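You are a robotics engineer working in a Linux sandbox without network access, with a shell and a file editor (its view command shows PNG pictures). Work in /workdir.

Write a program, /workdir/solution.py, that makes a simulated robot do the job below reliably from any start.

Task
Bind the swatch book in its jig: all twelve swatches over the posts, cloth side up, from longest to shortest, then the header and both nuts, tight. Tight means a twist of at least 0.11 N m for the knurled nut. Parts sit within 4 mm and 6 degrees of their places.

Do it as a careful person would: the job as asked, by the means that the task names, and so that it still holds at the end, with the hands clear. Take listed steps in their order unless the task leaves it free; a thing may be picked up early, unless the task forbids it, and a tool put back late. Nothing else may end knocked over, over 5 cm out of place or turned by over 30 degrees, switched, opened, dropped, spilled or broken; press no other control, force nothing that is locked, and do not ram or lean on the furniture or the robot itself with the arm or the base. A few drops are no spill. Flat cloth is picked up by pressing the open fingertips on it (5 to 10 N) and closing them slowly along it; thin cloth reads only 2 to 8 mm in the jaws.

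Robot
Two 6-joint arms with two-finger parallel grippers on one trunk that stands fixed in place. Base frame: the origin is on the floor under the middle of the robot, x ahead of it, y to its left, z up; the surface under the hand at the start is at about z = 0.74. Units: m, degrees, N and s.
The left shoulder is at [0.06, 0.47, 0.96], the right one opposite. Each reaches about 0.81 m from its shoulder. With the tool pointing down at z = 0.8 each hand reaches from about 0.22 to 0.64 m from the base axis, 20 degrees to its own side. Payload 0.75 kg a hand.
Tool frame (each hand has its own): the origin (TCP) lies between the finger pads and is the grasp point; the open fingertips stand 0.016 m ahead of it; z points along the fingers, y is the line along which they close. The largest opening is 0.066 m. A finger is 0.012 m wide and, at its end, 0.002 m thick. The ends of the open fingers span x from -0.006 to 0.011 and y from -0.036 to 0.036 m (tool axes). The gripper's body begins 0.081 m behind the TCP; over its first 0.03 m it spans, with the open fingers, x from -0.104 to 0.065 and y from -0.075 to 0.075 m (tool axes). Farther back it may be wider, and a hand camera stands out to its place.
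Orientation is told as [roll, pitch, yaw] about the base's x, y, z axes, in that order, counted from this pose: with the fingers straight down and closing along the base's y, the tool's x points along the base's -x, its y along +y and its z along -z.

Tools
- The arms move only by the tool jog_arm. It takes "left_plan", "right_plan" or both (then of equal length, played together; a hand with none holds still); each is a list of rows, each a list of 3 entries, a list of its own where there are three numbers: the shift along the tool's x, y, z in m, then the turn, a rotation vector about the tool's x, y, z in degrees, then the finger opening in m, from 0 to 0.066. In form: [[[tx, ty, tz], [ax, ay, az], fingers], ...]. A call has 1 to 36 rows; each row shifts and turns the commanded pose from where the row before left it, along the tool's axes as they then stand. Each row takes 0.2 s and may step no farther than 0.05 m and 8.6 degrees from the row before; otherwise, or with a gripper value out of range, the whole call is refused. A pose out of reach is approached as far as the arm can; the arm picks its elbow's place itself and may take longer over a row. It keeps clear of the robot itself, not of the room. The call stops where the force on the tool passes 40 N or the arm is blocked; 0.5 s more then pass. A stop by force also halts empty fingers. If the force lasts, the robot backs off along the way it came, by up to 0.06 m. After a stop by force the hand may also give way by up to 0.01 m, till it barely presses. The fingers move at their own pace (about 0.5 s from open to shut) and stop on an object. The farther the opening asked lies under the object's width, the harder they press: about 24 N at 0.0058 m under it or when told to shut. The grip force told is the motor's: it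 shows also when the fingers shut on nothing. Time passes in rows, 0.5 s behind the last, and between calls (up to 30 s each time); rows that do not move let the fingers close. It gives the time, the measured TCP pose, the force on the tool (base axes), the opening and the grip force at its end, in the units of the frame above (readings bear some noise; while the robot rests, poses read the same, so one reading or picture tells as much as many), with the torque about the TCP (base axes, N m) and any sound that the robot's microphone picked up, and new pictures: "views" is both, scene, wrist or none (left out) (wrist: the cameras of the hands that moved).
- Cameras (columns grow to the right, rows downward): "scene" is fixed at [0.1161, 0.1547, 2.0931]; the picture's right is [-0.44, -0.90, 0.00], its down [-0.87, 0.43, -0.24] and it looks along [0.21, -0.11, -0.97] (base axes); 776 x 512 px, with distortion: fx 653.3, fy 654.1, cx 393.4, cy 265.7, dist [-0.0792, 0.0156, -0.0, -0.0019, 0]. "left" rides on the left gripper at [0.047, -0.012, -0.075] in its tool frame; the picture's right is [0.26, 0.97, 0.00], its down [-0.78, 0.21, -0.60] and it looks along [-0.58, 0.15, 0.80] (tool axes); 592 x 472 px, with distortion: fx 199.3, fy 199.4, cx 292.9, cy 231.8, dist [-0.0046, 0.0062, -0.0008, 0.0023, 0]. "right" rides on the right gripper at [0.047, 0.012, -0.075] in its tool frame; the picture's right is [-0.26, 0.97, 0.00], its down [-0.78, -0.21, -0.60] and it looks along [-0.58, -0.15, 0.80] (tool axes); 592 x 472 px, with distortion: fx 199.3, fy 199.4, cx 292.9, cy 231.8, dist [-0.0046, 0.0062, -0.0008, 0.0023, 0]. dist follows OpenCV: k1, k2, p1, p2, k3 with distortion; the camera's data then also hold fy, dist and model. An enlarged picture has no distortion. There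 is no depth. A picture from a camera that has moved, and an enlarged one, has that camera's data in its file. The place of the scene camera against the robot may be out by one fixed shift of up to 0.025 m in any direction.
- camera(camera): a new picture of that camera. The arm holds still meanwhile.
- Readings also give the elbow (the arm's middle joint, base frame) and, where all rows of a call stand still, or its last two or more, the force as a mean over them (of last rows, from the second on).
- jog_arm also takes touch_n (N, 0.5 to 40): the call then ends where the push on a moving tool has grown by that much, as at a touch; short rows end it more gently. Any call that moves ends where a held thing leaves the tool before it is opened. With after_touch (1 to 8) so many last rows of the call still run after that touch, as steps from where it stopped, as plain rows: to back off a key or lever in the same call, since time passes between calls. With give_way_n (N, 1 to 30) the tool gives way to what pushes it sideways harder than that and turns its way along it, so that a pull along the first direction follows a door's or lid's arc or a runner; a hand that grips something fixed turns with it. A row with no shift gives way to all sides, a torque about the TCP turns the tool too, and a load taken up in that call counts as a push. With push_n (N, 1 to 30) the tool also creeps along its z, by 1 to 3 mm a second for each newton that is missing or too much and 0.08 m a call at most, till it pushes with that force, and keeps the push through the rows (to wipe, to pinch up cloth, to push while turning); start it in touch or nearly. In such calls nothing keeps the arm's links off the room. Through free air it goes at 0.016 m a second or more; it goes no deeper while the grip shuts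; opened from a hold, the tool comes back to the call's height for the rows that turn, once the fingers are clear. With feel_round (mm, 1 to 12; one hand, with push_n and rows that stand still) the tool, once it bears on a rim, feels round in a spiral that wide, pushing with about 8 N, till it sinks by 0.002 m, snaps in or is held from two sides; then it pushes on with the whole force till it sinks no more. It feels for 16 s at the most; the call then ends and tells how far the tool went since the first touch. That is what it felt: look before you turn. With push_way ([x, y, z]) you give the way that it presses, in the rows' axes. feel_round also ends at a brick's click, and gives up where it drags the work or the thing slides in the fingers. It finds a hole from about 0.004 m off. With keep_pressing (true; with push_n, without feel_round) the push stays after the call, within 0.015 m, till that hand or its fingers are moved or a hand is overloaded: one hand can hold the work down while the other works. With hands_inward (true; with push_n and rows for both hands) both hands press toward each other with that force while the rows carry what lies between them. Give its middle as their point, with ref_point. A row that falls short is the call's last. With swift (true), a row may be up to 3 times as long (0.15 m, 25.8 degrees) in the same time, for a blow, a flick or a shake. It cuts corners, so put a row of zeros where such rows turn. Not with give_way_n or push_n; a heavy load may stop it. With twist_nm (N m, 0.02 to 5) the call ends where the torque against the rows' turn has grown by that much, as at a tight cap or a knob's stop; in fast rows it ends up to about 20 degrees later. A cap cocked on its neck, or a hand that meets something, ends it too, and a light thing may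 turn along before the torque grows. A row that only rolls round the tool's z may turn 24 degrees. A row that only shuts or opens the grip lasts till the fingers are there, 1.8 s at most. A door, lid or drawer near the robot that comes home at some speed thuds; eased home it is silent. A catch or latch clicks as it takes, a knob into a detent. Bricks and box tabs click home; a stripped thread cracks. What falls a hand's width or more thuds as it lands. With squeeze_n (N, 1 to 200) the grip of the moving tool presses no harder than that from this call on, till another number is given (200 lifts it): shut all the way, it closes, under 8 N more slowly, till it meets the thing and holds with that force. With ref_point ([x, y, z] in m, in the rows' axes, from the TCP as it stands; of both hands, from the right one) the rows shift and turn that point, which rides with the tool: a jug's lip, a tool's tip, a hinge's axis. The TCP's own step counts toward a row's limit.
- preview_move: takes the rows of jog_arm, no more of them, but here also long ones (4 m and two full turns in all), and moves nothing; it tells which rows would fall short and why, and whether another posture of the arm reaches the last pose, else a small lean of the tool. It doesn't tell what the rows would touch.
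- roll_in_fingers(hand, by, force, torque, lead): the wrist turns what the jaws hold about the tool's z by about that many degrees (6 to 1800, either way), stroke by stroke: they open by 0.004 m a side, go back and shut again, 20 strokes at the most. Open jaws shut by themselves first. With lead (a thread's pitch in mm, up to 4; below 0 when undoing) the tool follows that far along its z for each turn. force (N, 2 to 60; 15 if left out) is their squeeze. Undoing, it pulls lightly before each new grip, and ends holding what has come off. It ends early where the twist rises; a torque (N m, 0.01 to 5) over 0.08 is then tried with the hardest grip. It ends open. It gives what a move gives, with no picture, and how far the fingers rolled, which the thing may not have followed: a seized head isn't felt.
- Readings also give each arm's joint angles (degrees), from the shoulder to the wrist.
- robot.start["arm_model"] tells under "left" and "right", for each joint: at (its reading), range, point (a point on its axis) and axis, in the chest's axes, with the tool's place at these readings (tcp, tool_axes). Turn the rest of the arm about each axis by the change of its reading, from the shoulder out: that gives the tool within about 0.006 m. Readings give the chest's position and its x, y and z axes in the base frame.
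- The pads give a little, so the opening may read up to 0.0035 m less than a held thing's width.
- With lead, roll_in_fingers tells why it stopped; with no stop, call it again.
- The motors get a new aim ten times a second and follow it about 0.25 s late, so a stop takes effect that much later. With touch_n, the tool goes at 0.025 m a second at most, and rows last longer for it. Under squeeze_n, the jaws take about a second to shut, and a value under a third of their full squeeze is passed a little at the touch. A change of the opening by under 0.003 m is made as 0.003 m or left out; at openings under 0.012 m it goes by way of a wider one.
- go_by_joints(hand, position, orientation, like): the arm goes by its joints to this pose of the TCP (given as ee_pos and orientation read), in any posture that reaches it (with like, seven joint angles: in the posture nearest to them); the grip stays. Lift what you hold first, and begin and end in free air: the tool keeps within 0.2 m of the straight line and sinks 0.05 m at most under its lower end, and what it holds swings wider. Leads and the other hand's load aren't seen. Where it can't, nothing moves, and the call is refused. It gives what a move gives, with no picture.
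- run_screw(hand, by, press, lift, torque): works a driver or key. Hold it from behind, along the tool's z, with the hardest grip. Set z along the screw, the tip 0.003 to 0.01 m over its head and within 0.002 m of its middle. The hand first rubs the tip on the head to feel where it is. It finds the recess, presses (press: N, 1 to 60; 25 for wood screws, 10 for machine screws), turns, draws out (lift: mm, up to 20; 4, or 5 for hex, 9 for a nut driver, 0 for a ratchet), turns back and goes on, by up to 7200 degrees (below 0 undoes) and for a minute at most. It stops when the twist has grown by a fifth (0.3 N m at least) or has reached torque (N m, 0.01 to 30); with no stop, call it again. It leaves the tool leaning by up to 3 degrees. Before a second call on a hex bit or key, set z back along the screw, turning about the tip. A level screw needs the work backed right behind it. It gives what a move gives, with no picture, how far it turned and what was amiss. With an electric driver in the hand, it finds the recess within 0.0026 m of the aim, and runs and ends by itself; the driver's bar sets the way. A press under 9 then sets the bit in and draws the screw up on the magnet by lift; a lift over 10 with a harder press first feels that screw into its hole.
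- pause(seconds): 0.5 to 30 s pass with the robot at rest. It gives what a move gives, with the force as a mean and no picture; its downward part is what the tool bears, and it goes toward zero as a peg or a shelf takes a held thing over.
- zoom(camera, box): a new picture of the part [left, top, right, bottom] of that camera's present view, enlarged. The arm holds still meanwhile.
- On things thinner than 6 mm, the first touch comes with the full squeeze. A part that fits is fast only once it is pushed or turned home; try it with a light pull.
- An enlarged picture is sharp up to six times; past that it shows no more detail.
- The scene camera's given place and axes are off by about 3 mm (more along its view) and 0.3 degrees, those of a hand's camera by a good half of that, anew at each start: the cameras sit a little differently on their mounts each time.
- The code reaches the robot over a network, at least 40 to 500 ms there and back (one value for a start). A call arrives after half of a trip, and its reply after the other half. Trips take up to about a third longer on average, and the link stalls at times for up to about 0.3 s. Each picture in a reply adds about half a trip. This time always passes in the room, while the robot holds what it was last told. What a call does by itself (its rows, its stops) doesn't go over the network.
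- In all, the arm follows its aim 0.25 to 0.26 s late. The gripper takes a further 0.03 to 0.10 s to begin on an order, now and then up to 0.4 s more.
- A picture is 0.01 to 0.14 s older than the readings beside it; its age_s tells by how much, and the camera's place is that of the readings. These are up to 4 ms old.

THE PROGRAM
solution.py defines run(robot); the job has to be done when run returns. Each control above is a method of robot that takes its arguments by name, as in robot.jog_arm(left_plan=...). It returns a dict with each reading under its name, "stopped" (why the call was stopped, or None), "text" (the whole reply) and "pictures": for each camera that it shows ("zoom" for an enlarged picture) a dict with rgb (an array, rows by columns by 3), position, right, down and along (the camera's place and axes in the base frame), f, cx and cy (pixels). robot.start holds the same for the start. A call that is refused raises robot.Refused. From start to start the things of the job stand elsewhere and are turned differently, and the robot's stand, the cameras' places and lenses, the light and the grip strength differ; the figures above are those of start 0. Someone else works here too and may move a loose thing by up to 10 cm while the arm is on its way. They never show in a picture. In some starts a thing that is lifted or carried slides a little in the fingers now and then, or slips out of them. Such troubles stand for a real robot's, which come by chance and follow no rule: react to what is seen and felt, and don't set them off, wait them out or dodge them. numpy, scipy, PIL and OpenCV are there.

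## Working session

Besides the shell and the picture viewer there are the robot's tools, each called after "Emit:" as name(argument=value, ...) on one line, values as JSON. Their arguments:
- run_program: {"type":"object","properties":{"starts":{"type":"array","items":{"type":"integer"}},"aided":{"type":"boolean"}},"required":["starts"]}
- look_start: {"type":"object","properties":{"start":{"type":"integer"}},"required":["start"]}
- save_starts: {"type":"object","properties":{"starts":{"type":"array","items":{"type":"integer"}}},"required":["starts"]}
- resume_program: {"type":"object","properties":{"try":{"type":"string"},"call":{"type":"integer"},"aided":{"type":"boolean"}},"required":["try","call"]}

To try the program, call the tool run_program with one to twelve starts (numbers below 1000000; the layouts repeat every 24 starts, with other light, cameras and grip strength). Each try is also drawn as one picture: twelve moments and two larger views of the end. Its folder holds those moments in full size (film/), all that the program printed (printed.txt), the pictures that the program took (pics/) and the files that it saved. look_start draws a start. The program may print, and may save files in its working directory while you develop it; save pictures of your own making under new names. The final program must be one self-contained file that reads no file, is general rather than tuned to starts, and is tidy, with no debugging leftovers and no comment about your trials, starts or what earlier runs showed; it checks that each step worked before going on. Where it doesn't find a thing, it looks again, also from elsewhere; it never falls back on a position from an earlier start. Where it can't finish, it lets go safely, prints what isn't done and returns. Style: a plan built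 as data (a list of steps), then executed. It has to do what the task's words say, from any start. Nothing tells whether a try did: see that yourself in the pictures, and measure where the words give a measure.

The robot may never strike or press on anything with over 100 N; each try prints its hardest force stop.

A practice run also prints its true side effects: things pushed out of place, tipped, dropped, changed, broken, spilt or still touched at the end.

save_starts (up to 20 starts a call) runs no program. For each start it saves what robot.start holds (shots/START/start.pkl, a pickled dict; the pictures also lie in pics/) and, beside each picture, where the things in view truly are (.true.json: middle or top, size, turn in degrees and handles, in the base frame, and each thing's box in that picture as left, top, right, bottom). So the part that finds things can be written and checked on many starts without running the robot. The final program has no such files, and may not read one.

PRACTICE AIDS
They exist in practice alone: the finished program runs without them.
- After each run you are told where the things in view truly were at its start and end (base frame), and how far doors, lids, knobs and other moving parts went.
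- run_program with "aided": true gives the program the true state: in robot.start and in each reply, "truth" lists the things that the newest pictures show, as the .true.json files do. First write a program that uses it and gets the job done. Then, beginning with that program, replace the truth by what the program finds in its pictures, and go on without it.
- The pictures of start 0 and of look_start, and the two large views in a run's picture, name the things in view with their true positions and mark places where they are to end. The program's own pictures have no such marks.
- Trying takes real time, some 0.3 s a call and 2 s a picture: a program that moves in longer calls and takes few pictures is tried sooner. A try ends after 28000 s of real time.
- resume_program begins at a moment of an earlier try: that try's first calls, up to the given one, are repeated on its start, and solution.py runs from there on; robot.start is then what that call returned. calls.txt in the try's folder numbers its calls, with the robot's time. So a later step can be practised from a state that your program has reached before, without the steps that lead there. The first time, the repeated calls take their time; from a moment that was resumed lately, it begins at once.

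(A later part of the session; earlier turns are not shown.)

```bash
cd /workdir; cat src/e_survey.py src/f_calibrate.py
```

```text
# ---------------------------------------------------------------- the table, seen from above

XS, YS = np.arange(0.12, 0.9, CELL), np.arange(-0.48, 0.64, CELL)
CARD_SLOPE, TRUNK_FRONT = 2.0, 0.165
LYING_FLAT, LYING_ANYHOW, SEEN_CLOSE = doubt_of(1e-4, 0.003), doubt_of(1e-4, 0.1), doubt_of(0.01, 0.15)


def overhead_view(robot):
    """One sharp picture of the work area, as the scene camera would take it looking straight down."""
    whole, plane = View(robot.camera(camera="scene")["pictures"]["scene"]), shift(z=RIBS)
    base, seen, _ = whole.patch(plane, XS, YS)
    total = np.float32(seen[..., None]) * 1e-3
    img = base * total
    for x in (0.32, 0.62):
        for y in (-0.27, 0.07, 0.41):
            corners = [(x + i * 0.19, y + j * 0.21, TABLE) for i in (-1, 1) for j in (-1, 1)]
            tile, shown, _ = enlarged(robot, "scene", whole, np.array(corners)).patch(plane, XS, YS)
            both = np.float32(shown & seen)[..., None]
            exposure = (cv2.blur(base * both, (61, 61)) + 0.1) / (cv2.blur(tile * both, (61, 61)) + 0.1)
            share = cv2.distanceTransform(np.uint8(shown), cv2.DIST_L1, 3)[..., None]
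            img, total = img + tile * exposure * share, total + share
    x, y, z = whole.T[:3, 3]
    return View(dict(rgb=img / (total + 1e-9), f=(z - RIBS) / CELL, cx=(y - YS[0]) / CELL, cy=(x - XS[0]) / CELL,
                     position=(x, y, z), right=(0, 1, 0), down=(1, 0, 0), along=-UP))


def like_table(ratio, slack=1.0):
    red, green, blue = np.moveaxis(np.log(ratio + 0.01), -1, 0)
    return (abs(red - green) < 0.09 * slack) & (abs(blue - green) < 0.13 * slack) & (green > -0.6) & (green < 0.35)


def table_colour(view):
    colours, seen, _ = view.patch(shift(z=TABLE), span(0.52, 0.25)[::4], span(0.07, 0.42)[::4])
    colours = colours[seen]
    colour = np.median(colours, axis=0)
    for slack in (2, 1):
        colour = np.median(colours[like_table(colours / colour, slack)], axis=0)
    return colour


def tint_of(colour, table):
    return np.zeros(3) if colour is None else np.log(colour / table + 0.2)


def find_card(view, table):
    """The outline of the leaning instruction card and the two ends of its foot; None if there is none."""
    values, _, points = view.patch(shift(z=TABLE), XS, YS)
    pale = cv2.morphologyEx(np.uint8((values / table)[..., 2] > 1.55), cv2.MORPH_CLOSE, np.ones((4, 4)))
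    labels, _ = ndimage.label(pale)
    areas = np.bincount(labels.ravel())[1:] * CELL ** 2
    if areas.max(initial=0) < 0.012:
        return None
    hull = cv2.convexHull(np.float32(points[labels == 1 + np.argmax(areas)][:, :2]))
    hull = cv2.approxPolyDP(hull, 0.004, True)[:, 0].astype(float)
    ends = max(zip(hull, np.roll(hull, 1, axis=0)), key=lambda e: abs(e[0][1] - e[1][1]) - 2 * (e[0][0] + e[1][0]))
    return np.c_[hull, np.full(len(hull), TABLE)], sorted(ends, key=lambda p: p[1])


def find_posts(view, table):
    """The pose of the posts' tips, from the back of the book in its jig."""
    values, seen, points = view.patch(shift(z=BACK_TOP), XS, YS)
    match, T = rectangles(navy(values / table) * seen, points, BACK_LENGTH, BACK_WIDTH, np.arange(-15, 16, 3) * DEG)[0]
    if match < 0.6:
        return None
    like = likeness(view.colour(T, span(0, 0.05), span(0, 0.02)))
    fit = fit_pose(view, lambda pose: [(box_outline(BACK_LENGTH / 2, -BACK_LENGTH / 2, BACK_WIDTH / 2), like, 0.0003)],
                   T, [0.01, 0.01, 1e-4, 1e-4, 1e-4, 0.05], 0.003)
    return fit.T @ shift(POSTS_AHEAD, 0, POST_TOP - BACK_TOP)


def jig_bodies(grow=0.0):
    """Base plate, rim and posts, in the frame of the posts' tips."""
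    boxes = [np.array([(i * (x + grow) - POSTS_AHEAD, j * (y + grow), z - POST_TOP) for i in (-1, 1) for j in (-1, 1) for z in (TABLE, top)])
             for x, y, top in ((0.112, 0.054, 0.748), (0.107, 0.049, RIBS))]
    return boxes + [post_corners(y, grow) for y in (-HOLE_Y, HOLE_Y)]


def post_corners(y, grow=0.0):
    return np.vstack([arc((0, y, z), POST_RADIUS + grow, 8)[:, :3] for z in (grow, BACK_TOP - POST_TOP)])


def seen_at_height(T, eye, z):
    """A pose, moved along the line of sight to this height."""
    ray = T[:3, 3] - eye
    return shift(*ray * (z - T[2, 3]) / ray[2]) @ T


def to_fit_colour(view, table, part):
    """Level poses in which a flat part would best cover what there is of its colour."""
    values, seen, points = view.patch(shift(z=RIBS + 0.015), XS, YS)
    ratio = cv2.GaussianBlur(values, (0, 0), 1) / table
    if part.kind == "header":
        own, white = navy(ratio), None
    elif part.tint is None:
        return []
    else:
        off = np.log(ratio + 0.2) - part.tint
        own = np.exp(-(np.linalg.norm(off - 0.6 * off.mean(-1, keepdims=True), axis=-1) / 0.22) ** 2)
        white = np.clip((ratio[..., 2] - 1.5) / 0.2, 0, 1) * seen
    found = rectangles(own * seen, points, part.length, WIDTH, np.arange(0, 360, 9) * DEG, white)
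    return [T @ shift(*-part.middle()) for match, T in found[:4] if match > 0.35]


def come_to_rest(part, T, eye, ground, tips):
    """The pose of a flat part that lies on the points of the ground and the tips which it hides from the eye at this pose."""
    middle, hidden = levelled(T) @ shift(*part.middle()), []
    for points, margin in ((ground, -0.003), (tips, 0.01)):
        x, y, _ = apply(inv(middle), eye + (points - eye) * (middle[2, 3] - eye[2]) / (points[:, 2:] - eye[2])).T
        hidden.append(np.c_[x, y, points[:, 2]][(abs(x) < part.length / 2 + margin) & (abs(y) < WIDTH / 2 + margin)])
    x, y, z = np.vstack(hidden + [(0, 0, TABLE)]).T
    ahead, aside, height = linprog((0, 0, 1), -np.c_[x, y, np.ones_like(x)], -z, bounds=[(-0.7, 0.7)] * 2 + [(0, None)]).x
    origin, front, left = (seen_at_height(middle @ shift(x, y), eye, height + part.thick + ahead * x + aside * y)[:3, 3]
                           for x, y in ((0, 0), (0.02, 0), (0, 0.02)))
    along, up = unit(front - origin), unit(np.cross(front - origin, left - origin))
    return frame(np.c_[along, np.cross(up, along), up], origin) @ shift(*-part.middle())


def lies_at(part, T, place):
    return np.linalg.norm(apply(T, part.middle()) - apply(place, part.middle())) < 0.006


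class Table:
    """What lies where, and how high things stand."""

    def __init__(self, robot):
        self.robot = robot
        self.swatches = [Part("swatch", "swatch %d" % (i + 1), length, SWATCH_THICK) for i, length in enumerate(SWATCH_LENGTHS)]
        self.header = Part("header", "the header", HEADER_LENGTH, HEADER_THICK)
        self.nuts = [Part("nut", "the %s nut" % name, 2 * NUT_RADIUS, NUT_HEIGHT, post) for name, post in (("left", HOLE_Y), ("right", -HOLE_Y))]
        self.parts = self.swatches + [self.header] + self.nuts
        self.posts = self.card = self.overhead = self.top = self.fixed = None
        self.bare = np.zeros((len(XS), len(YS)), bool)
        self.slots = []           # the middles of the places where swatches lay on ribs
        self.lift = None          # what has to be added to the told height of the scene camera

    def swatch_of(self, length, tint=None):
        """The swatch that a length and a colour fit best; the colours are learnt as the swatches are first seen."""
        def mismatch(part):
            by_colour = 1 if tint is None or part.tint is None else np.linalg.norm(tint - part.tint) / 0.12
            return by_colour + np.log1p(((part.length - length) / 0.004) ** 2)
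        return min(self.swatches, key=mismatch)

    def from_above(self):
        """The view from above, with the colour of the table; the arms have to be out of the way."""
        view = overhead_view(self.robot)
        if self.lift is None:
            lengths = [length for _, length in find_swatches(view, RIBS + SWATCH_THICK, XS, YS, LYING_FLAT)]
            if len(lengths) < 4:
                raise Trouble("the swatches are not to be seen")
            true = sum(self.swatch_of(length).length for length in lengths)
            self.lift = (true / sum(lengths) - 1) * (view.T[2, 3] - RIBS)
        view.T[2, 3] += self.lift
        return view, table_colour(view)

    def survey(self):
        """Finds the loose parts anew."""
        view, colour = self.overhead = self.from_above()
        self.card = find_card(view, colour)
        if self.card:
            view.cover(self.card[0])
        if self.posts is None:
            self.posts = find_posts(view, colour)
        if self.posts is None:
            raise Trouble("the jig is not to be seen")
        before = {part: part.T for part in self.parts if not part.placed}
        for part in before:
            part.T = None
        for doubt in (LYING_FLAT, LYING_ANYHOW):
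            self.spot(view, colour, XS, YS, doubt)
        if self.fixed is not None:
            self.compare(view, colour, before)
        self.map_heights()

    def compare(self, view, colour, before):
        """Works out on what the parts that have moved have come to lie. A flat part that does not show may be covered."""
        eye, moved = view.T[:3, 3], {}
        for part in before:
            seen, part.T = part.T, before[part] if part.T is None and part.kind != "nut" else None
            for T in (T for other, T in before.items() if T is not None and other.length == part.length):
                if seen is not None and lies_at(part, seen_at_height(seen, eye, T[2, 3]), T):
                    part.T = seen_at_height(seen, eye, T[2, 3]) if tilt(T) < 2.5 * DEG else T
            if part.T is None:
                moved[part] = seen
        for part, seen in moved.items():
            if part.kind != "nut":
                part.T = self.place_of(view, part, to_fit_colour(view, colour, part) if seen is None else [seen])
            elif seen is not None:
                part.T = seen_at_height(seen, eye, np.percentile(self.heights(part)[cells(apply(seen, part.footprint()))], 70) + part.thick)
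            note("  moved", part.name, seen is not None, part.T is not None and show(part.T))

    def place_of(self, view, part, outlines):
        """The pose of a flat part that shows at one of these outlines, on the ground or leaning on the posts; None if none fits."""
        ground = np.stack(list(np.meshgrid(XS, YS, indexing="ij")) + [self.heights(part)], -1)[::3, ::3].reshape(-1, 3)
        tips = apply(self.posts, [(0, -HOLE_Y, 0), (0, HOLE_Y, 0)])
        fits = [locate(view, part, come_to_rest(part, T, view.T[:3, 3], ground, tips[:count]), doubt_of(1e-4, 0.03), 0.012)
                for T in outlines for count in (0, 2)]
        note("  place", part.name, ["%.2f/%.0f" % (merit(fit), tilt(fit.T) / DEG) for fit in fits])
        best = max(fits, key=merit, default=None)
        return None if best is None or merit(best) < 0.55 else best.T if tilt(best.T) > 2.5 * DEG else levelled(best.T)

    def spot(self, view, colour, xs, ys, doubt):
        """Enters those parts in a picture whose places are not known; small ones may lie on larger ones, too."""
        missing = any(part.T is None for part in self.swatches)
        for T, length in find_swatches(view, RIBS + SWATCH_THICK, xs, ys, doubt) if missing else []:
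            tint = tint_of(cloth_colour(view, T), colour)
            part = self.swatch_of(length, tint)
            if part.T is None:
                part.T, part.tint = T, tint if part.tint is None else part.tint
        hidden = view.covered
        for on_top in (False, True):
            view.covered = hidden.copy()
            for part in self.parts:
                if part.T is not None and not (on_top and part.kind == "swatch"):
                    view.cover(part.corners(0.002), part.T)
            for body in jig_bodies(0.002)[2 * on_top:]:
                view.cover(body, self.posts)
            if self.header.T is None:
                self.header.T = find_header(view, self.header, colour, TABLE + HEADER_THICK, xs, ys, doubt)
            lost = [nut for nut in self.nuts if nut.T is None]
            if lost:
                found = find_nuts(view, colour, TABLE + NUT_HEIGHT, xs, ys, doubt, len(lost))
                for nut, T in zip(lost, sorted(found, key=lambda T: -T[1, 3])):
                    nut.T = T
        view.covered = hidden

    def out_of_order(self):
        """The swatches whose cloth does not show, and end, at its place in the stack."""
        view, colour = self.from_above()

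        def shows(part, y):
            inside, beyond = (tint_of(view.colour(self.seat(part), span(HEAD - part.length + x, 0.002), span(y, 0.006)), colour)
                              for x in (0.005, -0.005))
            note("  tail", part.name, "%.2f" % np.linalg.norm(inside - beyond))
            return self.swatch_of(part.length + 0.005, inside) is part and np.linalg.norm(inside - beyond) > 0.1
        return [part for part in self.swatches if not (shows(part, -0.015) and shows(part, 0.015))]

    def map_heights(self):
        """Works out how high the fixed things stand; what has once been seen as bare table stays so."""
        view, colour = self.overhead
        view.covered[:] = 0
        pictured = view.patch(shift(z=TABLE), XS, YS)[1]
        for part in self.parts:
            if part.T is not None and part.T[2, 3] - part.thick < TABLE + 0.005:
                view.cover(part.corners(0.003), part.T)
        for body in jig_bodies(0.003):
            view.cover(body, self.posts)
        values, seen, _ = view.patch(shift(z=TABLE), XS, YS)
        bare = like_table(cv2.GaussianBlur(values, (0, 0), 0.8) / colour) | (pictured & ~seen)
        labels, _ = ndimage.label(cv2.medianBlur(np.uint8(bare), 5) | self.bare)
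        bare = self.bare = labels == 1 + np.argmax(np.bincount(labels.ravel())[1:])
        self.top = cv2.fillConvexPoly(np.zeros(bare.shape, np.uint8), cv2.convexHull(cv2.findNonZero(np.uint8(bare))), 1)
        self.top = cv2.erode(self.top, np.ones((7, 7)))
        self.fixed = np.float32(np.where(bare | (self.top == 0), TABLE, RIBS))
        self.fixed[XS < TRUNK_FRONT] = TABLE + 0.04
        for body in jig_bodies()[:2]:
            raise_to(self.fixed, apply(self.posts, body))
        if self.card:
            right, left = self.card[1]
            along = unit(left - right)
            x, y = np.meshgrid(XS - right[0], YS - right[1], indexing="ij")
            sideways, behind = x * along[0] + y * along[1], x * along[1] - y * along[0]
            beside = (sideways < -0.01) | (sideways > np.linalg.norm(left - right) + 0.01)
            self.fixed = np.maximum(self.fixed, np.float32(np.where(beside | (behind < 0), TABLE, RIBS + CARD_SLOPE * behind)))

    def resting(self, part):
        """The part's pose, raised if it was measured lower than the ground under it allows."""
        ground = np.percentile(self.fixed[cells(apply(part.T, part.footprint()))], 40)
        return shift(z=max(ground + part.thick - apply(part.T, part.middle())[2], 0)) @ part.T

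    def beneath(self, part, hold):
        """For each other flat part that the fingers would come down on, how far it lies below this one."""
        half = width_in(part, hold) / 2
        tips = [(x, side * y, 0) for x in (-0.008, 0, 0.008) for y in (half - 0.002, half + 0.005) for side in (-1, 1)]
        tips, gaps = apply(part.T @ level(hold[0, 3], 0, -part.thick, heading(hold)), tips), {}
        for other in self.parts:
            if other is not part and other.T is not None and "nut" not in (part.kind, other.kind):
                x, y, z = (apply(inv(other.T), tips) - other.middle()).T
                over = (abs(x) < other.length / 2) & (abs(y) < WIDTH / 2) & (z > -0.0035)
                if over.any():
                    gaps[other] = max(z[over].min(), 0)
        return gaps

    def on_others(self, part):
        return bool(self.beneath(part, shift(*part.middle())))

    def under(self, part):
        """The flat parts that go over the posts before this one."""
        return [other for other in self.parts[:self.parts.index(part)] if other.kind != "nut"]

    def seat(self, part):
        """The pose in which a part is to end."""
        z = BACK_TOP + sum(other.thick for other in self.under(part)) + part.thick
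        return self.posts @ shift(0, part.post, z - POST_TOP)

    def cover_book(self, view):
        """Marks the posts and what is on them as hiding the things behind."""
        for body in jig_bodies(0.001)[2:]:
            view.cover(body, self.posts)
        for part in self.parts:
            if part.placed:
                view.cover(part.corners(0.001), part.T)

    def over_posts(self, part):
        return np.linalg.norm(gap(self.seat(part), part.T)[:2]) < 0.025

    def caught(self, part):
        """Whether a flat part hangs on the posts."""
        off = gap(self.seat(part), part.T)
        return part.kind != "nut" and np.hypot(*off[:2]) < 0.005 and abs(off[5]) < 6 * DEG and part.T[2, 3] - part.thick < POST_TOP - 0.002

    def heights(self, part, in_its_turn=False, without=None):
        """The heights of all but this part: now, or when the parts before it will be in their seats."""
        heights = self.fixed.copy()
        for index, other in enumerate(self.parts):
            T = self.seat(other) if in_its_turn and index < self.parts.index(part) else other.T
            if T is not None and other not in (part, without):
                raise_to(heights, apply(T, other.corners()))
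        return heights


def cells(points):
    return (np.clip(((points[..., 0] - XS[0]) / CELL).round().astype(int), 0, len(XS) - 1),
            np.clip(((points[..., 1] - YS[0]) / CELL).round().astype(int), 0, len(YS) - 1))


def raise_to(heights, corners):
    """Enters a convex body in a height map."""
    inside = cv2.fillConvexPoly(np.zeros(heights.shape, np.uint8), cv2.convexHull(np.int32(cells(corners)[::-1]).T.copy()), 1) > 0
    heights[inside] = np.maximum(heights[inside], corners[:, 2].max())




# ---------------------------------------------------------------- where a hand truly is

TRAVEL = 0.875                # height of the fingertips on the way from place to place


def park_pose(arm):
    return shift(0.02, arm.side * 0.22, 0.92) @ pointing(0, -arm.side * 90 * DEG)


def within_reach(arm, T):
    """The pose, leaned forward as far as the shoulder's lower stop demands."""
    for lean in np.arange(0, 8, 0.5) * DEG:
        leaned = T @ frame(turn((0, -lean, 0)))
        if arm.slopes(leaned)[0] > arm.lowest_slope + 0.2 * DEG:
            return leaned
    raise Trouble("a pose is out of reach")


def travel(arm, T):
    """Up, across and down."""
    if not arm.in_step:
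        with suppress(Trouble):
            arm.move(arm.pulled_in(raised(arm.pose, TRAVEL)), step=0.015)
        arm.swing_to(arm.q if arm.allowed(arm.q) else arm.posture(park_pose(arm)))
    arm.move(arm.pulled_in(raised(arm.pose, TRAVEL)), arm.pulled_in(raised(T, TRAVEL)), T)


def fit_fingers(arm, view):
    """The place of the camera on the hand, from the fingers in its picture, and how sure that is."""
    covered, view.covered = view.covered, np.zeros_like(view.covered)
    edges = finger_edges(arm.width)
    fit = fit_pose(view, lambda pose: [(edges, darkness, 0.0)], view.T @ inv(arm.mount), MOUNT_DOUBT, 0.003,
                   view.T @ inv(arm.told_mount))
    view.covered = covered
    return gap(view.T @ inv(arm.told_mount), fit.T), fit.support[0]


def match_heads(view, swatches, slack):
    """Pairs the heads in a picture with known swatches, allowing for one common shift."""
    x, y = view.T[:2, 3] + 0.1 * view.T[:2, 2]
    heads = find_heads(view, RIBS + SWATCH_THICK, span(x, 0.25), span(y, 0.25))
    if not heads:
        return []
    offsets = np.array([[T[:2, 3] - part.T[:2, 3] for part in swatches] for T in heads])
    shifts = [d for d in offsets.reshape(-1, 2) if np.linalg.norm(d) < slack] + [np.zeros(2)]
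    common = max(shifts, key=lambda d: np.exp(-((offsets - d) ** 2).sum(2) / 0.02 ** 2).sum() - np.linalg.norm(d) / 0.1)
    pairs = []
    for i, j in np.argwhere(np.linalg.norm(offsets - common, axis=2) < 0.025):
        T = heads[i] @ level(0, 0, 0, 0 if heads[i][:3, 0] @ swatches[j].T[:3, 0] > 0 else np.pi)
        fit = fit_part(view, swatches[j], T, [0.02, 0.02, 0.02, slack, slack, 0.1], 0.002)
        if convincing(fit):
            pairs.append((swatches[j], fit.T))
    return pairs


def calibrate(arm, table):
    """Learns the arm's errors from pictures of the swatches, taken with the hand in several postures."""
    swatches = [part for part in table.swatches if part.T is not None and not part.placed]
    own = sorted(swatches, key=lambda part: -arm.side * part.T[1, 3])[:6]
    board, posts = np.mean([part.T[:2, 3] for part in own], axis=0), table.posts[:2, 3]
    holes = np.array([(0, -HOLE_Y, 0), (0, HOLE_Y, 0)])
    sightings, mounts = [], []

    def misses(scaled):
        rows = [scaled]
        for q, told, known, rays in sightings:
            local = apply(inv(arm.hand(q, scaled * CALIBRATION_DOUBT) @ told @ arm.mount), known)
            rows.append((local - rays * np.linalg.norm(local, axis=1)[:, None]).ravel() / 0.001)
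        return np.concatenate(rows)

    for place, z, lean, yaw in [(board - (0.03, 0), 0.92, 0, 0), (board, 0.88, 0, -50), (board + (0.06, 0), 0.88, 30, 0),
                                (board - (0.1, 0), 0.88, -10, 25), (board - (0.08, 0.1 * arm.side), 0.88, 25, -80),
                                (posts - (0.16, 0), 0.88, 0, 60), (posts - (0.05, 0), 0.88, 30, 0),
                                (posts, 0.88, 20, -50), (posts - (0.06, 0), 0.88, 10, 10)]:
        arm.move(arm.pulled_in(shift(*place, z) @ pointing(lean * DEG, arm.side * yaw * DEG), 0.01))
        view = arm.look()
        mounts.append(fit_fingers(arm, view))
        best = sorted(mounts, key=lambda m: -m[1])[:max(len(mounts) * 2 // 3, 1)]
        arm.mount = inv(nudge(inv(arm.told_mount), np.median([m[0] for m in best], axis=0)))
        pairs = match_heads(view, swatches, 0.025 if len(sightings) > 1 else 0.06)
        if len(pairs) >= 2:
            sightings.append((arm.q, inv(arm.hand(arm.q)) @ view.hand, np.vstack([apply(part.T, holes) for part, _ in pairs]),
                              unit(np.vstack([apply(inv(view.T) @ T, holes) for _, T in pairs]))))
            result = least_squares(misses, arm.errors / CALIBRATION_DOUBT, loss="soft_l1", f_scale=2)
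            arm.errors = result.x * CALIBRATION_DOUBT
        note("cal", arm.name, len(pairs), "fingers %.2f" % mounts[-1][1], mm(mounts[-1][0][:3]),
             "before", mm(np.mean([gap(p.T, T)[:3] for p, T in pairs], axis=0)) if pairs else None, "rms %.2f" % np.std(result.fun[23:]) if sightings else "")
    note("errors", np.round(arm.errors[:6] / DEG, 2), mm(arm.errors[6:9]), np.round(arm.errors[9:12] / DEG, 2), mm(arm.errors[12:15]), np.round(arm.errors[15:] / DEG, 2))
    if len(sightings) < 4 or np.median(abs(result.fun[len(CALIBRATION_DOUBT):])) > 1.5:
        raise Trouble("the %s hand could not be located" % arm.name)


def look_around(arm, table, part):
    """Looks for a part with a hand's camera, from one place after another."""
    for x, y in [(0.25, 0.35), (0.45, 0.35), (0.62, 0.3), (0.52, 0.12), (0.4, -0.02), (0.22, 0.08)]:
        if part.T is None:
            travel(arm, arm.pulled_in(shift(x, arm.side * y, 0.88) @ pointing(0), 0.01))
            view = arm.look()
            x, y = view.T[:2, 3] + 0.1 * view.T[:2, 2]
            table.spot(view, table_colour(view), span(x, 0.18), span(y, 0.18), SEEN_CLOSE)
            table.map_heights()
```

```bash
cd /workdir; cat src/g_route.py
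```

```text
# ---------------------------------------------------------------- which hand takes a part, and how

RELAY_COST = 2.5
CLEARANCES = [(0.008, 0.0), (0.005, 1.0), (0.003, 3.0), (0.0015, 6.0), (0.0, 10.0)]      # around the hand, and what each costs
NUT_OPENING = 0.029
NUT_GAPS = [(0.0062, 0.0062), (0.0062, 0.024), (0.0062, 0.043), (0.004, 0.004), (0.004, 0.02), (0.004, 0.045)]
FINGER_LENGTH, FLARE_LENGTH, TIP_THICK = 0.09, 0.06, 0.0025
FLARE_WIDE, FLARE_IN, FLARE_OUT = 0.36, 0.11, 0.42                          # how a finger grows from its tip
HAND_BODY = [((-0.022, -0.075, -0.117), (0.017, 0.075, -0.090)),            # rail
             ((-0.037, -0.040, -0.117), (0.028, 0.040, -0.100)),
             ((-0.110, -0.022, -0.153), (-0.037, 0.022, -0.105)),           # unused camera
             ((-0.032, -0.032, -0.210), (0.032, 0.032, -0.125))]            # wrist


@dataclass
class Leg:
    """One carry: the arm, its hand's pose in the part's frame, and where the part is set down if not on the posts."""
    part: Part
    arm: Arm
    hold: np.ndarray          # while the part is carried
    cost: float
    grasp: np.ndarray = None  # as the fingers close: a nut may be taken from any side, and off their middle
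    opening: float = OPEN
    sink: float = 0.0         # how much deeper than that the fingers take a nut, in case it slides
    stop: np.ndarray = None


def body_boxes(arm):
    y = arm.told_mount[1, 3]
    return np.array(HAND_BODY + [((0.03, y - 0.014, -0.115), (0.062, y + 0.014, -0.086))])


def box_points(low, high):
    grid = np.stack(np.meshgrid(*[np.linspace(a, b, int((b - a) / 0.014) + 2) for a, b in zip(low, high)]), -1).reshape(-1, 3)
    return grid[(grid[:, 0] == low[0]) | (grid[:, 0] == high[0]) | (grid[:, 2] == high[2])]


def finger_points(opening):
    depth = np.r_[0:0.02:0.003, 0.02:FINGER_LENGTH:0.01]
    flare = np.minimum(depth, FLARE_LENGTH)
    section = [(-1, 0, FLARE_IN), (1, 0, FLARE_IN)] + [(x, TIP_THICK, FLARE_OUT) for x in (-0.7, 0, 0.7)]
    return np.vstack([np.c_[x * (TIP_HALF + FLARE_WIDE * flare), side * (opening / 2 + y + slope * flare), -depth]
                      for side in (-1, 1) for x, y, slope in section])


def distance_from_hand(arm, points, jaws):
    """For points in the hand's frame; negative inside it. The fingers count at all openings between those in jaws."""
    outside = [np.maximum(low - points, points - high) for low, high in body_boxes(arm)]
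    if jaws:
        x, y, z = np.moveaxis(points, -1, 0)
        flare = np.clip(-z, 0, FLARE_LENGTH)
        sideways = np.maximum(min(jaws) / 2 + FLARE_IN * flare - abs(y), abs(y) - max(jaws) / 2 - TIP_THICK - FLARE_OUT * flare)
        outside.append(np.stack([abs(x) - TIP_HALF - FLARE_WIDE * flare, sideways, np.maximum(z, -FINGER_LENGTH - z)], -1))
    return np.min([np.linalg.norm(np.maximum(d, 0), axis=-1) + np.minimum(d.max(-1), 0) for d in outside], axis=0)


def widened(heights, radius):
    return cv2.dilate(heights, cv2.getStructuringElement(cv2.MORPH_ELLIPSE, (2 * round(radius / CELL) + 1,) * 2))


class Room:
    """The heights around a part, and how closely a hand has to pass them."""

    def __init__(self, arms, table, part, in_its_turn=False, without=None):
        self.table, self.heights = table, table.heights(part, in_its_turn, without)
        self.rest = None if part.T is None else table.resting(part)
        self.wider = [widened(self.heights, clearance) for clearance, _ in CLEARANCES]
        self.posts = apply(table.posts, [(0, y, -down) for y in (-HOLE_Y, HOLE_Y) for down in np.arange(POST_RADIUS, 0.07, 0.004)])
        self.bodies = {arm: np.vstack([box_points(*box) for box in body_boxes(arm)]) for arm in arms}

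    def crowding(self, arm, poses, jaws=()):
        """What the nearness of things costs at each pose, with the fingers at the openings in jaws or left out."""
        poses = poses.reshape(-1, 4, 4)
        spare = distance_from_hand(arm, (self.posts - poses[:, None, :3, 3]) @ poses[:, :3, :3], jaws).min(1, initial=1) - POST_RADIUS
        costs = np.where(spare > -0.002, 6 * np.maximum(1 - spare / 0.008, 0) ** 2, np.inf)
        T, body = poses[costs < np.inf], self.bodies[arm]
        points = np.vstack([body] + [finger_points(opening) for opening in jaws]) @ T[:, :3, :3].transpose(0, 2, 1) + T[:, None, :3, 3]
        at, cost = cells(points), np.full(len(T), np.inf)
        for (clearance, price), heights in zip(CLEARANCES[::-1], self.wider[::-1]):
            least = np.where(np.arange(points.shape[1]) < len(body), 0.001 + 0.6 * clearance, -0.002)
            cost[np.all(points[..., 2] > heights[at] + least, axis=1)] = price
        costs[costs < np.inf] += cost
        return costs


def strain(arm, T, rise=0.012):
    """What it costs to work with the hand at one or many poses and that much higher; infinite beyond its reach."""
    span, (slope, bend) = arm.outstretch(T), arm.slopes(T)
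    stretch = np.maximum(np.linalg.norm(span, axis=-1), np.linalg.norm(span + rise * UP, axis=-1))
    spare, ahead = slope - arm.lowest_slope, ahead_of_trunk(T) - arm.errors[6]
    excesses = (stretch - 0.55) / 0.04, (4 * DEG - spare) / (2 * DEG), 2 - bend / (12 * DEG), 2 - ahead / 0.01
    cost = sum(np.maximum(excess, 0) ** 2 for excess in excesses)
    return np.where((stretch > STRETCH - 0.002) | (spare < 0.7 * DEG) | (bend < 12 * DEG) | (ahead < -0.01), np.inf, cost)


def about_upright(angles):
    return np.array([level(0, 0, 0, angle) for angle in angles])


def crosswise(hold):
    return abs(hold[1, 1]) < 0.5


def width_in(part, hold):
    return part.length if part.kind == "nut" or crosswise(hold) else WIDTH


def jaws_for(part, hold):
    """How wide the fingers are as they come down beside a part, and as they hold it."""
    return NUT_OPENING if part.kind == "nut" else min(width_in(part, hold) + 0.014, OPEN), width_in(part, hold)


def holds_of(part, anywhere=False):
    """Ways to hold a part, with their costs: flat ones by their sides, the fingertips level with their underside."""
    if part.kind == "nut":
        return [(shift(z=higher - 0.008 + 0.003 * lean) @ pointing(lean) @ shift(z=0.0015), (lean / (25 * DEG) - 1) ** 2 + 800 * higher)
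                for higher in (0, 0.002) for lean in np.arange(6, 58, 3) * DEG]
    balance = part.middle()[0]
    places = HEAD - part.length + np.arange(0.008, part.length, 0.01) if anywhere else balance + np.array([0, 0.02, -0.02, -0.013])
    places = [(x, 0) for x in places if HEAD - part.length + 0.007 < x < -0.008]
    places += [(balance, yaw) for yaw in (-90 * DEG, 90 * DEG) if part.kind == "header"]
    return [(shift(x, 0, TIP_HALF * abs(np.sin(lean)) - part.thick) @ pointing(lean, yaw), (lean / (32 * DEG)) ** 2 + 20 * abs(x - balance) + abs(yaw))
            for x, yaw in places for lean in np.arange(-30, 51, 5) * DEG]


def toppled_holds(leans, yaws):
    """Ways to hold a nut that lies on its side: by its flanks, or by its ends."""
    return [(shift(z=-NUT_HEIGHT / 2) @ pitched(-90 * DEG) @ pointing(lean * DEG, yaw * DEG) @ shift(z=0.003), 0.0) for lean in leans for yaw in yaws]


def grasps_for(arm, part, hold):
    """Sets of grasps that become this hold as the fingers shut: their poses, the opening, and what each costs."""
    if part.toppled():
        swings = np.arange(-24, 25, 6) * DEG
        around = np.array([inv(part.T) @ nut_at(part.T, True, swing) for swing in swings])
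        yield around @ hold, NUT_OPENING, (swings / (10 * DEG)) ** 2
    elif part.kind == "nut":
        swings = np.arange(-90, 91, 3) * DEG
        around = about_upright(swings + arm.azimuth(part.T) - heading(part.T)) @ hold
        for near, far in NUT_GAPS:
            for aside in {(far - near) / 2, (near - far) / 2}:
                yield around @ shift(y=aside), part.length + near + far, (swings / (60 * DEG)) ** 2 + 70 * abs(aside) + 700 * (0.0062 - near)
    else:
        swings = np.array([0, -6, 6, -12, 12] if part.kind == "header" else [0]) * DEG
        yield shift(*hold[:3, 3]) @ about_upright(swings) @ shift(*-hold[:3, 3]) @ hold, jaws_for(part, hold)[0], abs(swings) / (4 * DEG)


def first_legs(arms, room, part, holds=None):
    """For each hand and hold, the best way to take the part from where it lies."""
    legs, blocked = [], widened(room.heights, NUT_RADIUS - 0.002) > room.rest[2, 3] - part.thick + 0.003
    for arm in arms:
        for hold, cost in holds or holds_of(part):
            best = Leg(part, arm, hold, np.inf)
            cost += 5 * max(1 - min(room.table.beneath(part, hold).values(), default=1) / 0.006, 0)
            for grasps, opening, extra in grasps_for(arm, part, hold):
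                poses = room.rest @ grasps
                costs = cost + extra + strain(arm, poses)
                if part.kind == "nut" and opening > NUT_OPENING + 0.002:
                    costs[blocked[cells(poses[:, :3, 3])]] = np.inf
                hopeful = costs < best.cost
                if hopeful.any():
                    costs[hopeful] += room.crowding(arm, poses[hopeful], (opening, width_in(part, hold)))
                k = np.argmin(costs)
                if costs[k] < best.cost and arm.posture(poses[k]) is not None:
                    best = Leg(part, arm, hold, costs[k], grasps[k], opening)
            legs.append(sunk(best, room) if part.kind == "nut" and not holds and best.cost < np.inf else best)
    return legs


def sunk(leg, room):
    """The leg with the deepest grasp that does not cost much more."""
    sinks = np.array([0.0035, 0.002, 0])
    poses = np.array([shift(z=-sink) for sink in sinks]) @ room.rest @ leg.grasp
    costs = strain(leg.arm, poses) + room.crowding(leg.arm, poses, (leg.opening, leg.part.length))
    k = np.argmax(costs < costs[-1] + 1.5)
    return replace(leg, sink=sinks[k]) if leg.arm.posture(poses[k]) is not None else leg


def stroke_of(arm, seat, hold):
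    """How far to either side of the line from its shoulder a hand can swing round a nut on its post."""
    swings = np.arange(0, 61, 2) * DEG
    poses = shift(*seat[:3, 3] + 0.008 * UP) @ about_upright(arm.azimuth(seat) + swings) @ hold
    possible = (strain(arm, poses, 0.02) < np.inf) & (arm.slopes(poses)[1] > 28 * DEG)
    return swings[np.cumprod(possible) > 0].max(initial=0)


def final_legs(arms, table, room, part):
    """For each hand and hold, what it costs to bring the part down over the posts."""
    seat, legs = table.seat(part), []
    for arm in arms:
        for hold, cost in holds_of(part):
            lean = tilt(hold @ pointing(0, heading(hold)).T)
            if part.kind == "nut":
                stroke = stroke_of(arm, seat, hold)
                cost += 4 * (1 - stroke / (60 * DEG)) if stroke > 25 * DEG and lean < 40 * DEG else np.inf
            else:
                low = shift(z=0.004) @ seat @ hold
                cost += strain(arm, low, POST_TOP + part.thick + 0.008 - seat[2, 3]) + 2 * room.crowding(arm, low)[0]
                cost = cost if cost < np.inf and lean < 42 * DEG and not crosswise(hold) and arm.posture(low) is not None else np.inf
            legs.append(Leg(part, arm, hold, cost))
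    return legs


def cheapest(legs):
    return min(legs, key=lambda leg: leg.cost)


def free_stops(table, room, part, margin):
    """Places where a part can be set down: on bare table, or on the ribs that another swatch has left."""
    outline = part.footprint()
    core = outline * 4 if part.kind == "nut" else part.middle() + 0.55 * (outline - part.middle())
    crowded = widened(room.heights, margin)
    middles = np.mgrid[0.2:0.72:0.008, -0.42:0.56:0.02, 0:1:1j].reshape(3, -1).T
    for yaw in np.arange(-180, 180, 30 if part.kind == "nut" else 15) * DEG:
        T = level(0, 0, TABLE + part.thick, yaw) @ shift(*-part.middle())
        free = middles[np.all(crowded[cells(middles[:, None] + apply(T, outline))] < TABLE + 0.001, axis=1)]
        for middle in free[np.all(table.top[cells(free[:, None] + apply(T, core))], axis=1)]:
            yield shift(*middle) @ T
    for middle in table.slots if part.kind == "swatch" else []:
        for yaw in np.array([0, -15, 15, 180, 165, 195]) * DEG:
            T = middle @ level(0, 0, 0, yaw) @ shift(*-part.middle())
            if np.all(crowded[cells(apply(T, outline))] < RIBS + 0.0015):
                yield T


def best_relay(part, stops, firsts, seconds, rooms, limit=np.inf):
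    """The first leg to the stop that suits one of the firsts and one of the seconds best, if that costs under limit."""
    stops = np.array(stops).reshape(-1, 4, 4)
    firsts, seconds = (sorted((leg for leg in legs if leg.cost < np.inf), key=lambda leg: leg.cost)[:45] for legs in (firsts, seconds))
    if not (firsts and seconds and len(stops)):
        return None
    round_one = part.kind == "nut" and tilt(stops[0]) < DEG
    facing = {arm: stops @ about_upright(arm.azimuth(stops) - heading(stops)) if round_one else stops for arm in {leg.arm for leg in seconds}}
    walk = 2 * np.linalg.norm(stops[:, :2, 3] - part.T[:2, 3], axis=1)
    put = np.array([leg.cost + walk + strain(leg.arm, stops @ leg.hold) for leg in firsts])
    take = np.array([leg.cost + strain(leg.arm, facing[leg.arm] @ leg.hold) for leg in seconds])

    def first_that_fits(legs, costs, room, place, limit):
        best = None
        for i in np.argsort(costs)[:8]:
            if costs[i] < limit:
                T = place(legs[i].arm) @ legs[i].hold
                cost = costs[i] + room.crowding(legs[i].arm, T, jaws_for(part, legs[i].hold))[0]
                if cost < limit and legs[i].arm.posture(T) is not None:
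                    best, limit = legs[i], cost
        return best, limit
    relay, bounds = None, put.min(0) + take.min(0)
    for k in np.argsort(bounds)[:400]:
        if bounds[k] >= limit - 0.1:
            break
        first, cost = first_that_fits(firsts, put[:, k], rooms[0], lambda arm: stops[k], limit - take[:, k].min())
        second, more = first_that_fits(seconds, take[:, k], rooms[1], lambda arm: facing[arm][k], limit - cost) if first else (None, 0)
        if second:
            relay, limit = replace(first, cost=cost + more, stop=stops[k]), cost + more
            relay.then = second  # debug
    return relay


def way_upright(arms, table, room, part):
    """A leg that stands a toppled nut up by a quarter turn of the hand, or else lays it where that can be done."""
    stops = list(free_stops(table, room, part, 0.02))
    steep, any_way = toppled_holds((50, 52, 54), [0]) + toppled_holds((-36, -38, -40), [180]), toppled_holds(range(-10, 51, 10), (0, 90, 180, 270))
    return (best_relay(part, stops, first_legs(arms, room, part, steep), final_legs(arms, table, room, part), (room, room))
            or best_relay(part, [nut_at(T, True) for T in stops], first_legs(arms, room, part, any_way),
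                          [Leg(part, arm, hold, cost) for arm in arms for hold, cost in steep], (room, room)))


def route(arms, table, part, without=None):
    """The first leg of the best way to the posts, straight there or by a stop; None if there is no way."""
    room = Room(arms, table, part, without=without)
    if part.toppled():
        return way_upright(arms, table, room, part)
    firsts, finals = first_legs(arms, room, part), final_legs(arms, table, room, part)
    direct = cheapest(replace(first, cost=first.cost + final.cost) for first, final in zip(firsts, finals))
    limit = direct.cost - RELAY_COST
    if table.on_others(part):
        firsts, limit = first_legs(arms, room, part, holds_of(part, anywhere=True)), np.inf
    if cheapest(firsts).cost + cheapest(finals).cost < limit:
        stops = list(free_stops(table, room, part, 0.02 if part.kind == "nut" else 0.006))
        direct = best_relay(part, stops, firsts, finals, (room, room), limit) or direct
    return direct if direct.cost < np.inf else None


def way_aside(arms, table, part, away_from=None):
    """A leg that takes a part to an open place beside the line of the jig; None if there is none."""
    rooms = Room(arms, table, part), Room(arms, table, part, in_its_turn=True)
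    if part.toppled():
        return way_upright(arms, table, rooms[0], part)
    stops = [T for T in free_stops(table, rooms[0], part, 0.02) if abs(T[1, 3] - table.posts[1, 3]) > 0.17 and T[0, 3] > 0.35
             and (away_from is None or np.linalg.norm(T[:2, 3] - away_from.T[:2, 3]) > 0.15)]
    firsts = first_legs(arms, rooms[0], part)
    return (best_relay(part, stops, firsts, final_legs(arms, table, rooms[1], part), rooms)
            or best_relay(part, stops, firsts, [Leg(part, arm, hold, cost) for arm in arms for hold, cost in holds_of(part)], rooms))


def gets_shut_in(arms, table, part):
    """Whether the growing stack would make a part much harder to take than it is now."""
    if np.linalg.norm(part.T[:2, 3] - table.posts[:2, 3]) > 0.2 or part.toppled():
        return part.toppled()
    now, later = (cheapest(first_legs(arms, Room(arms, table, part, turn), part)).cost for turn in (False, True))
    return later > now + 1.5


def next_leg(arms, table, part):
    """The next carry that gets a part nearer to the posts; it may be one that clears another part out of its way."""
    leg = route(arms, table, part)
    others = [other for other in table.parts if other is not part and other.T is not None and not other.placed]
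    others.sort(key=lambda other: np.linalg.norm(other.T[:2, 3] - part.T[:2, 3]) - 0.2 * (other.kind != "swatch"))
    for other in others[:6]:
        if leg is None and route(arms, table, part, without=other):
            leg = way_aside(arms, table, other, away_from=part)
    leg = leg or way_aside(arms, table, part, away_from=part)
    if leg is None:
        raise Trouble("no hand can bring %s to the posts" % part.name)
    return leg
```

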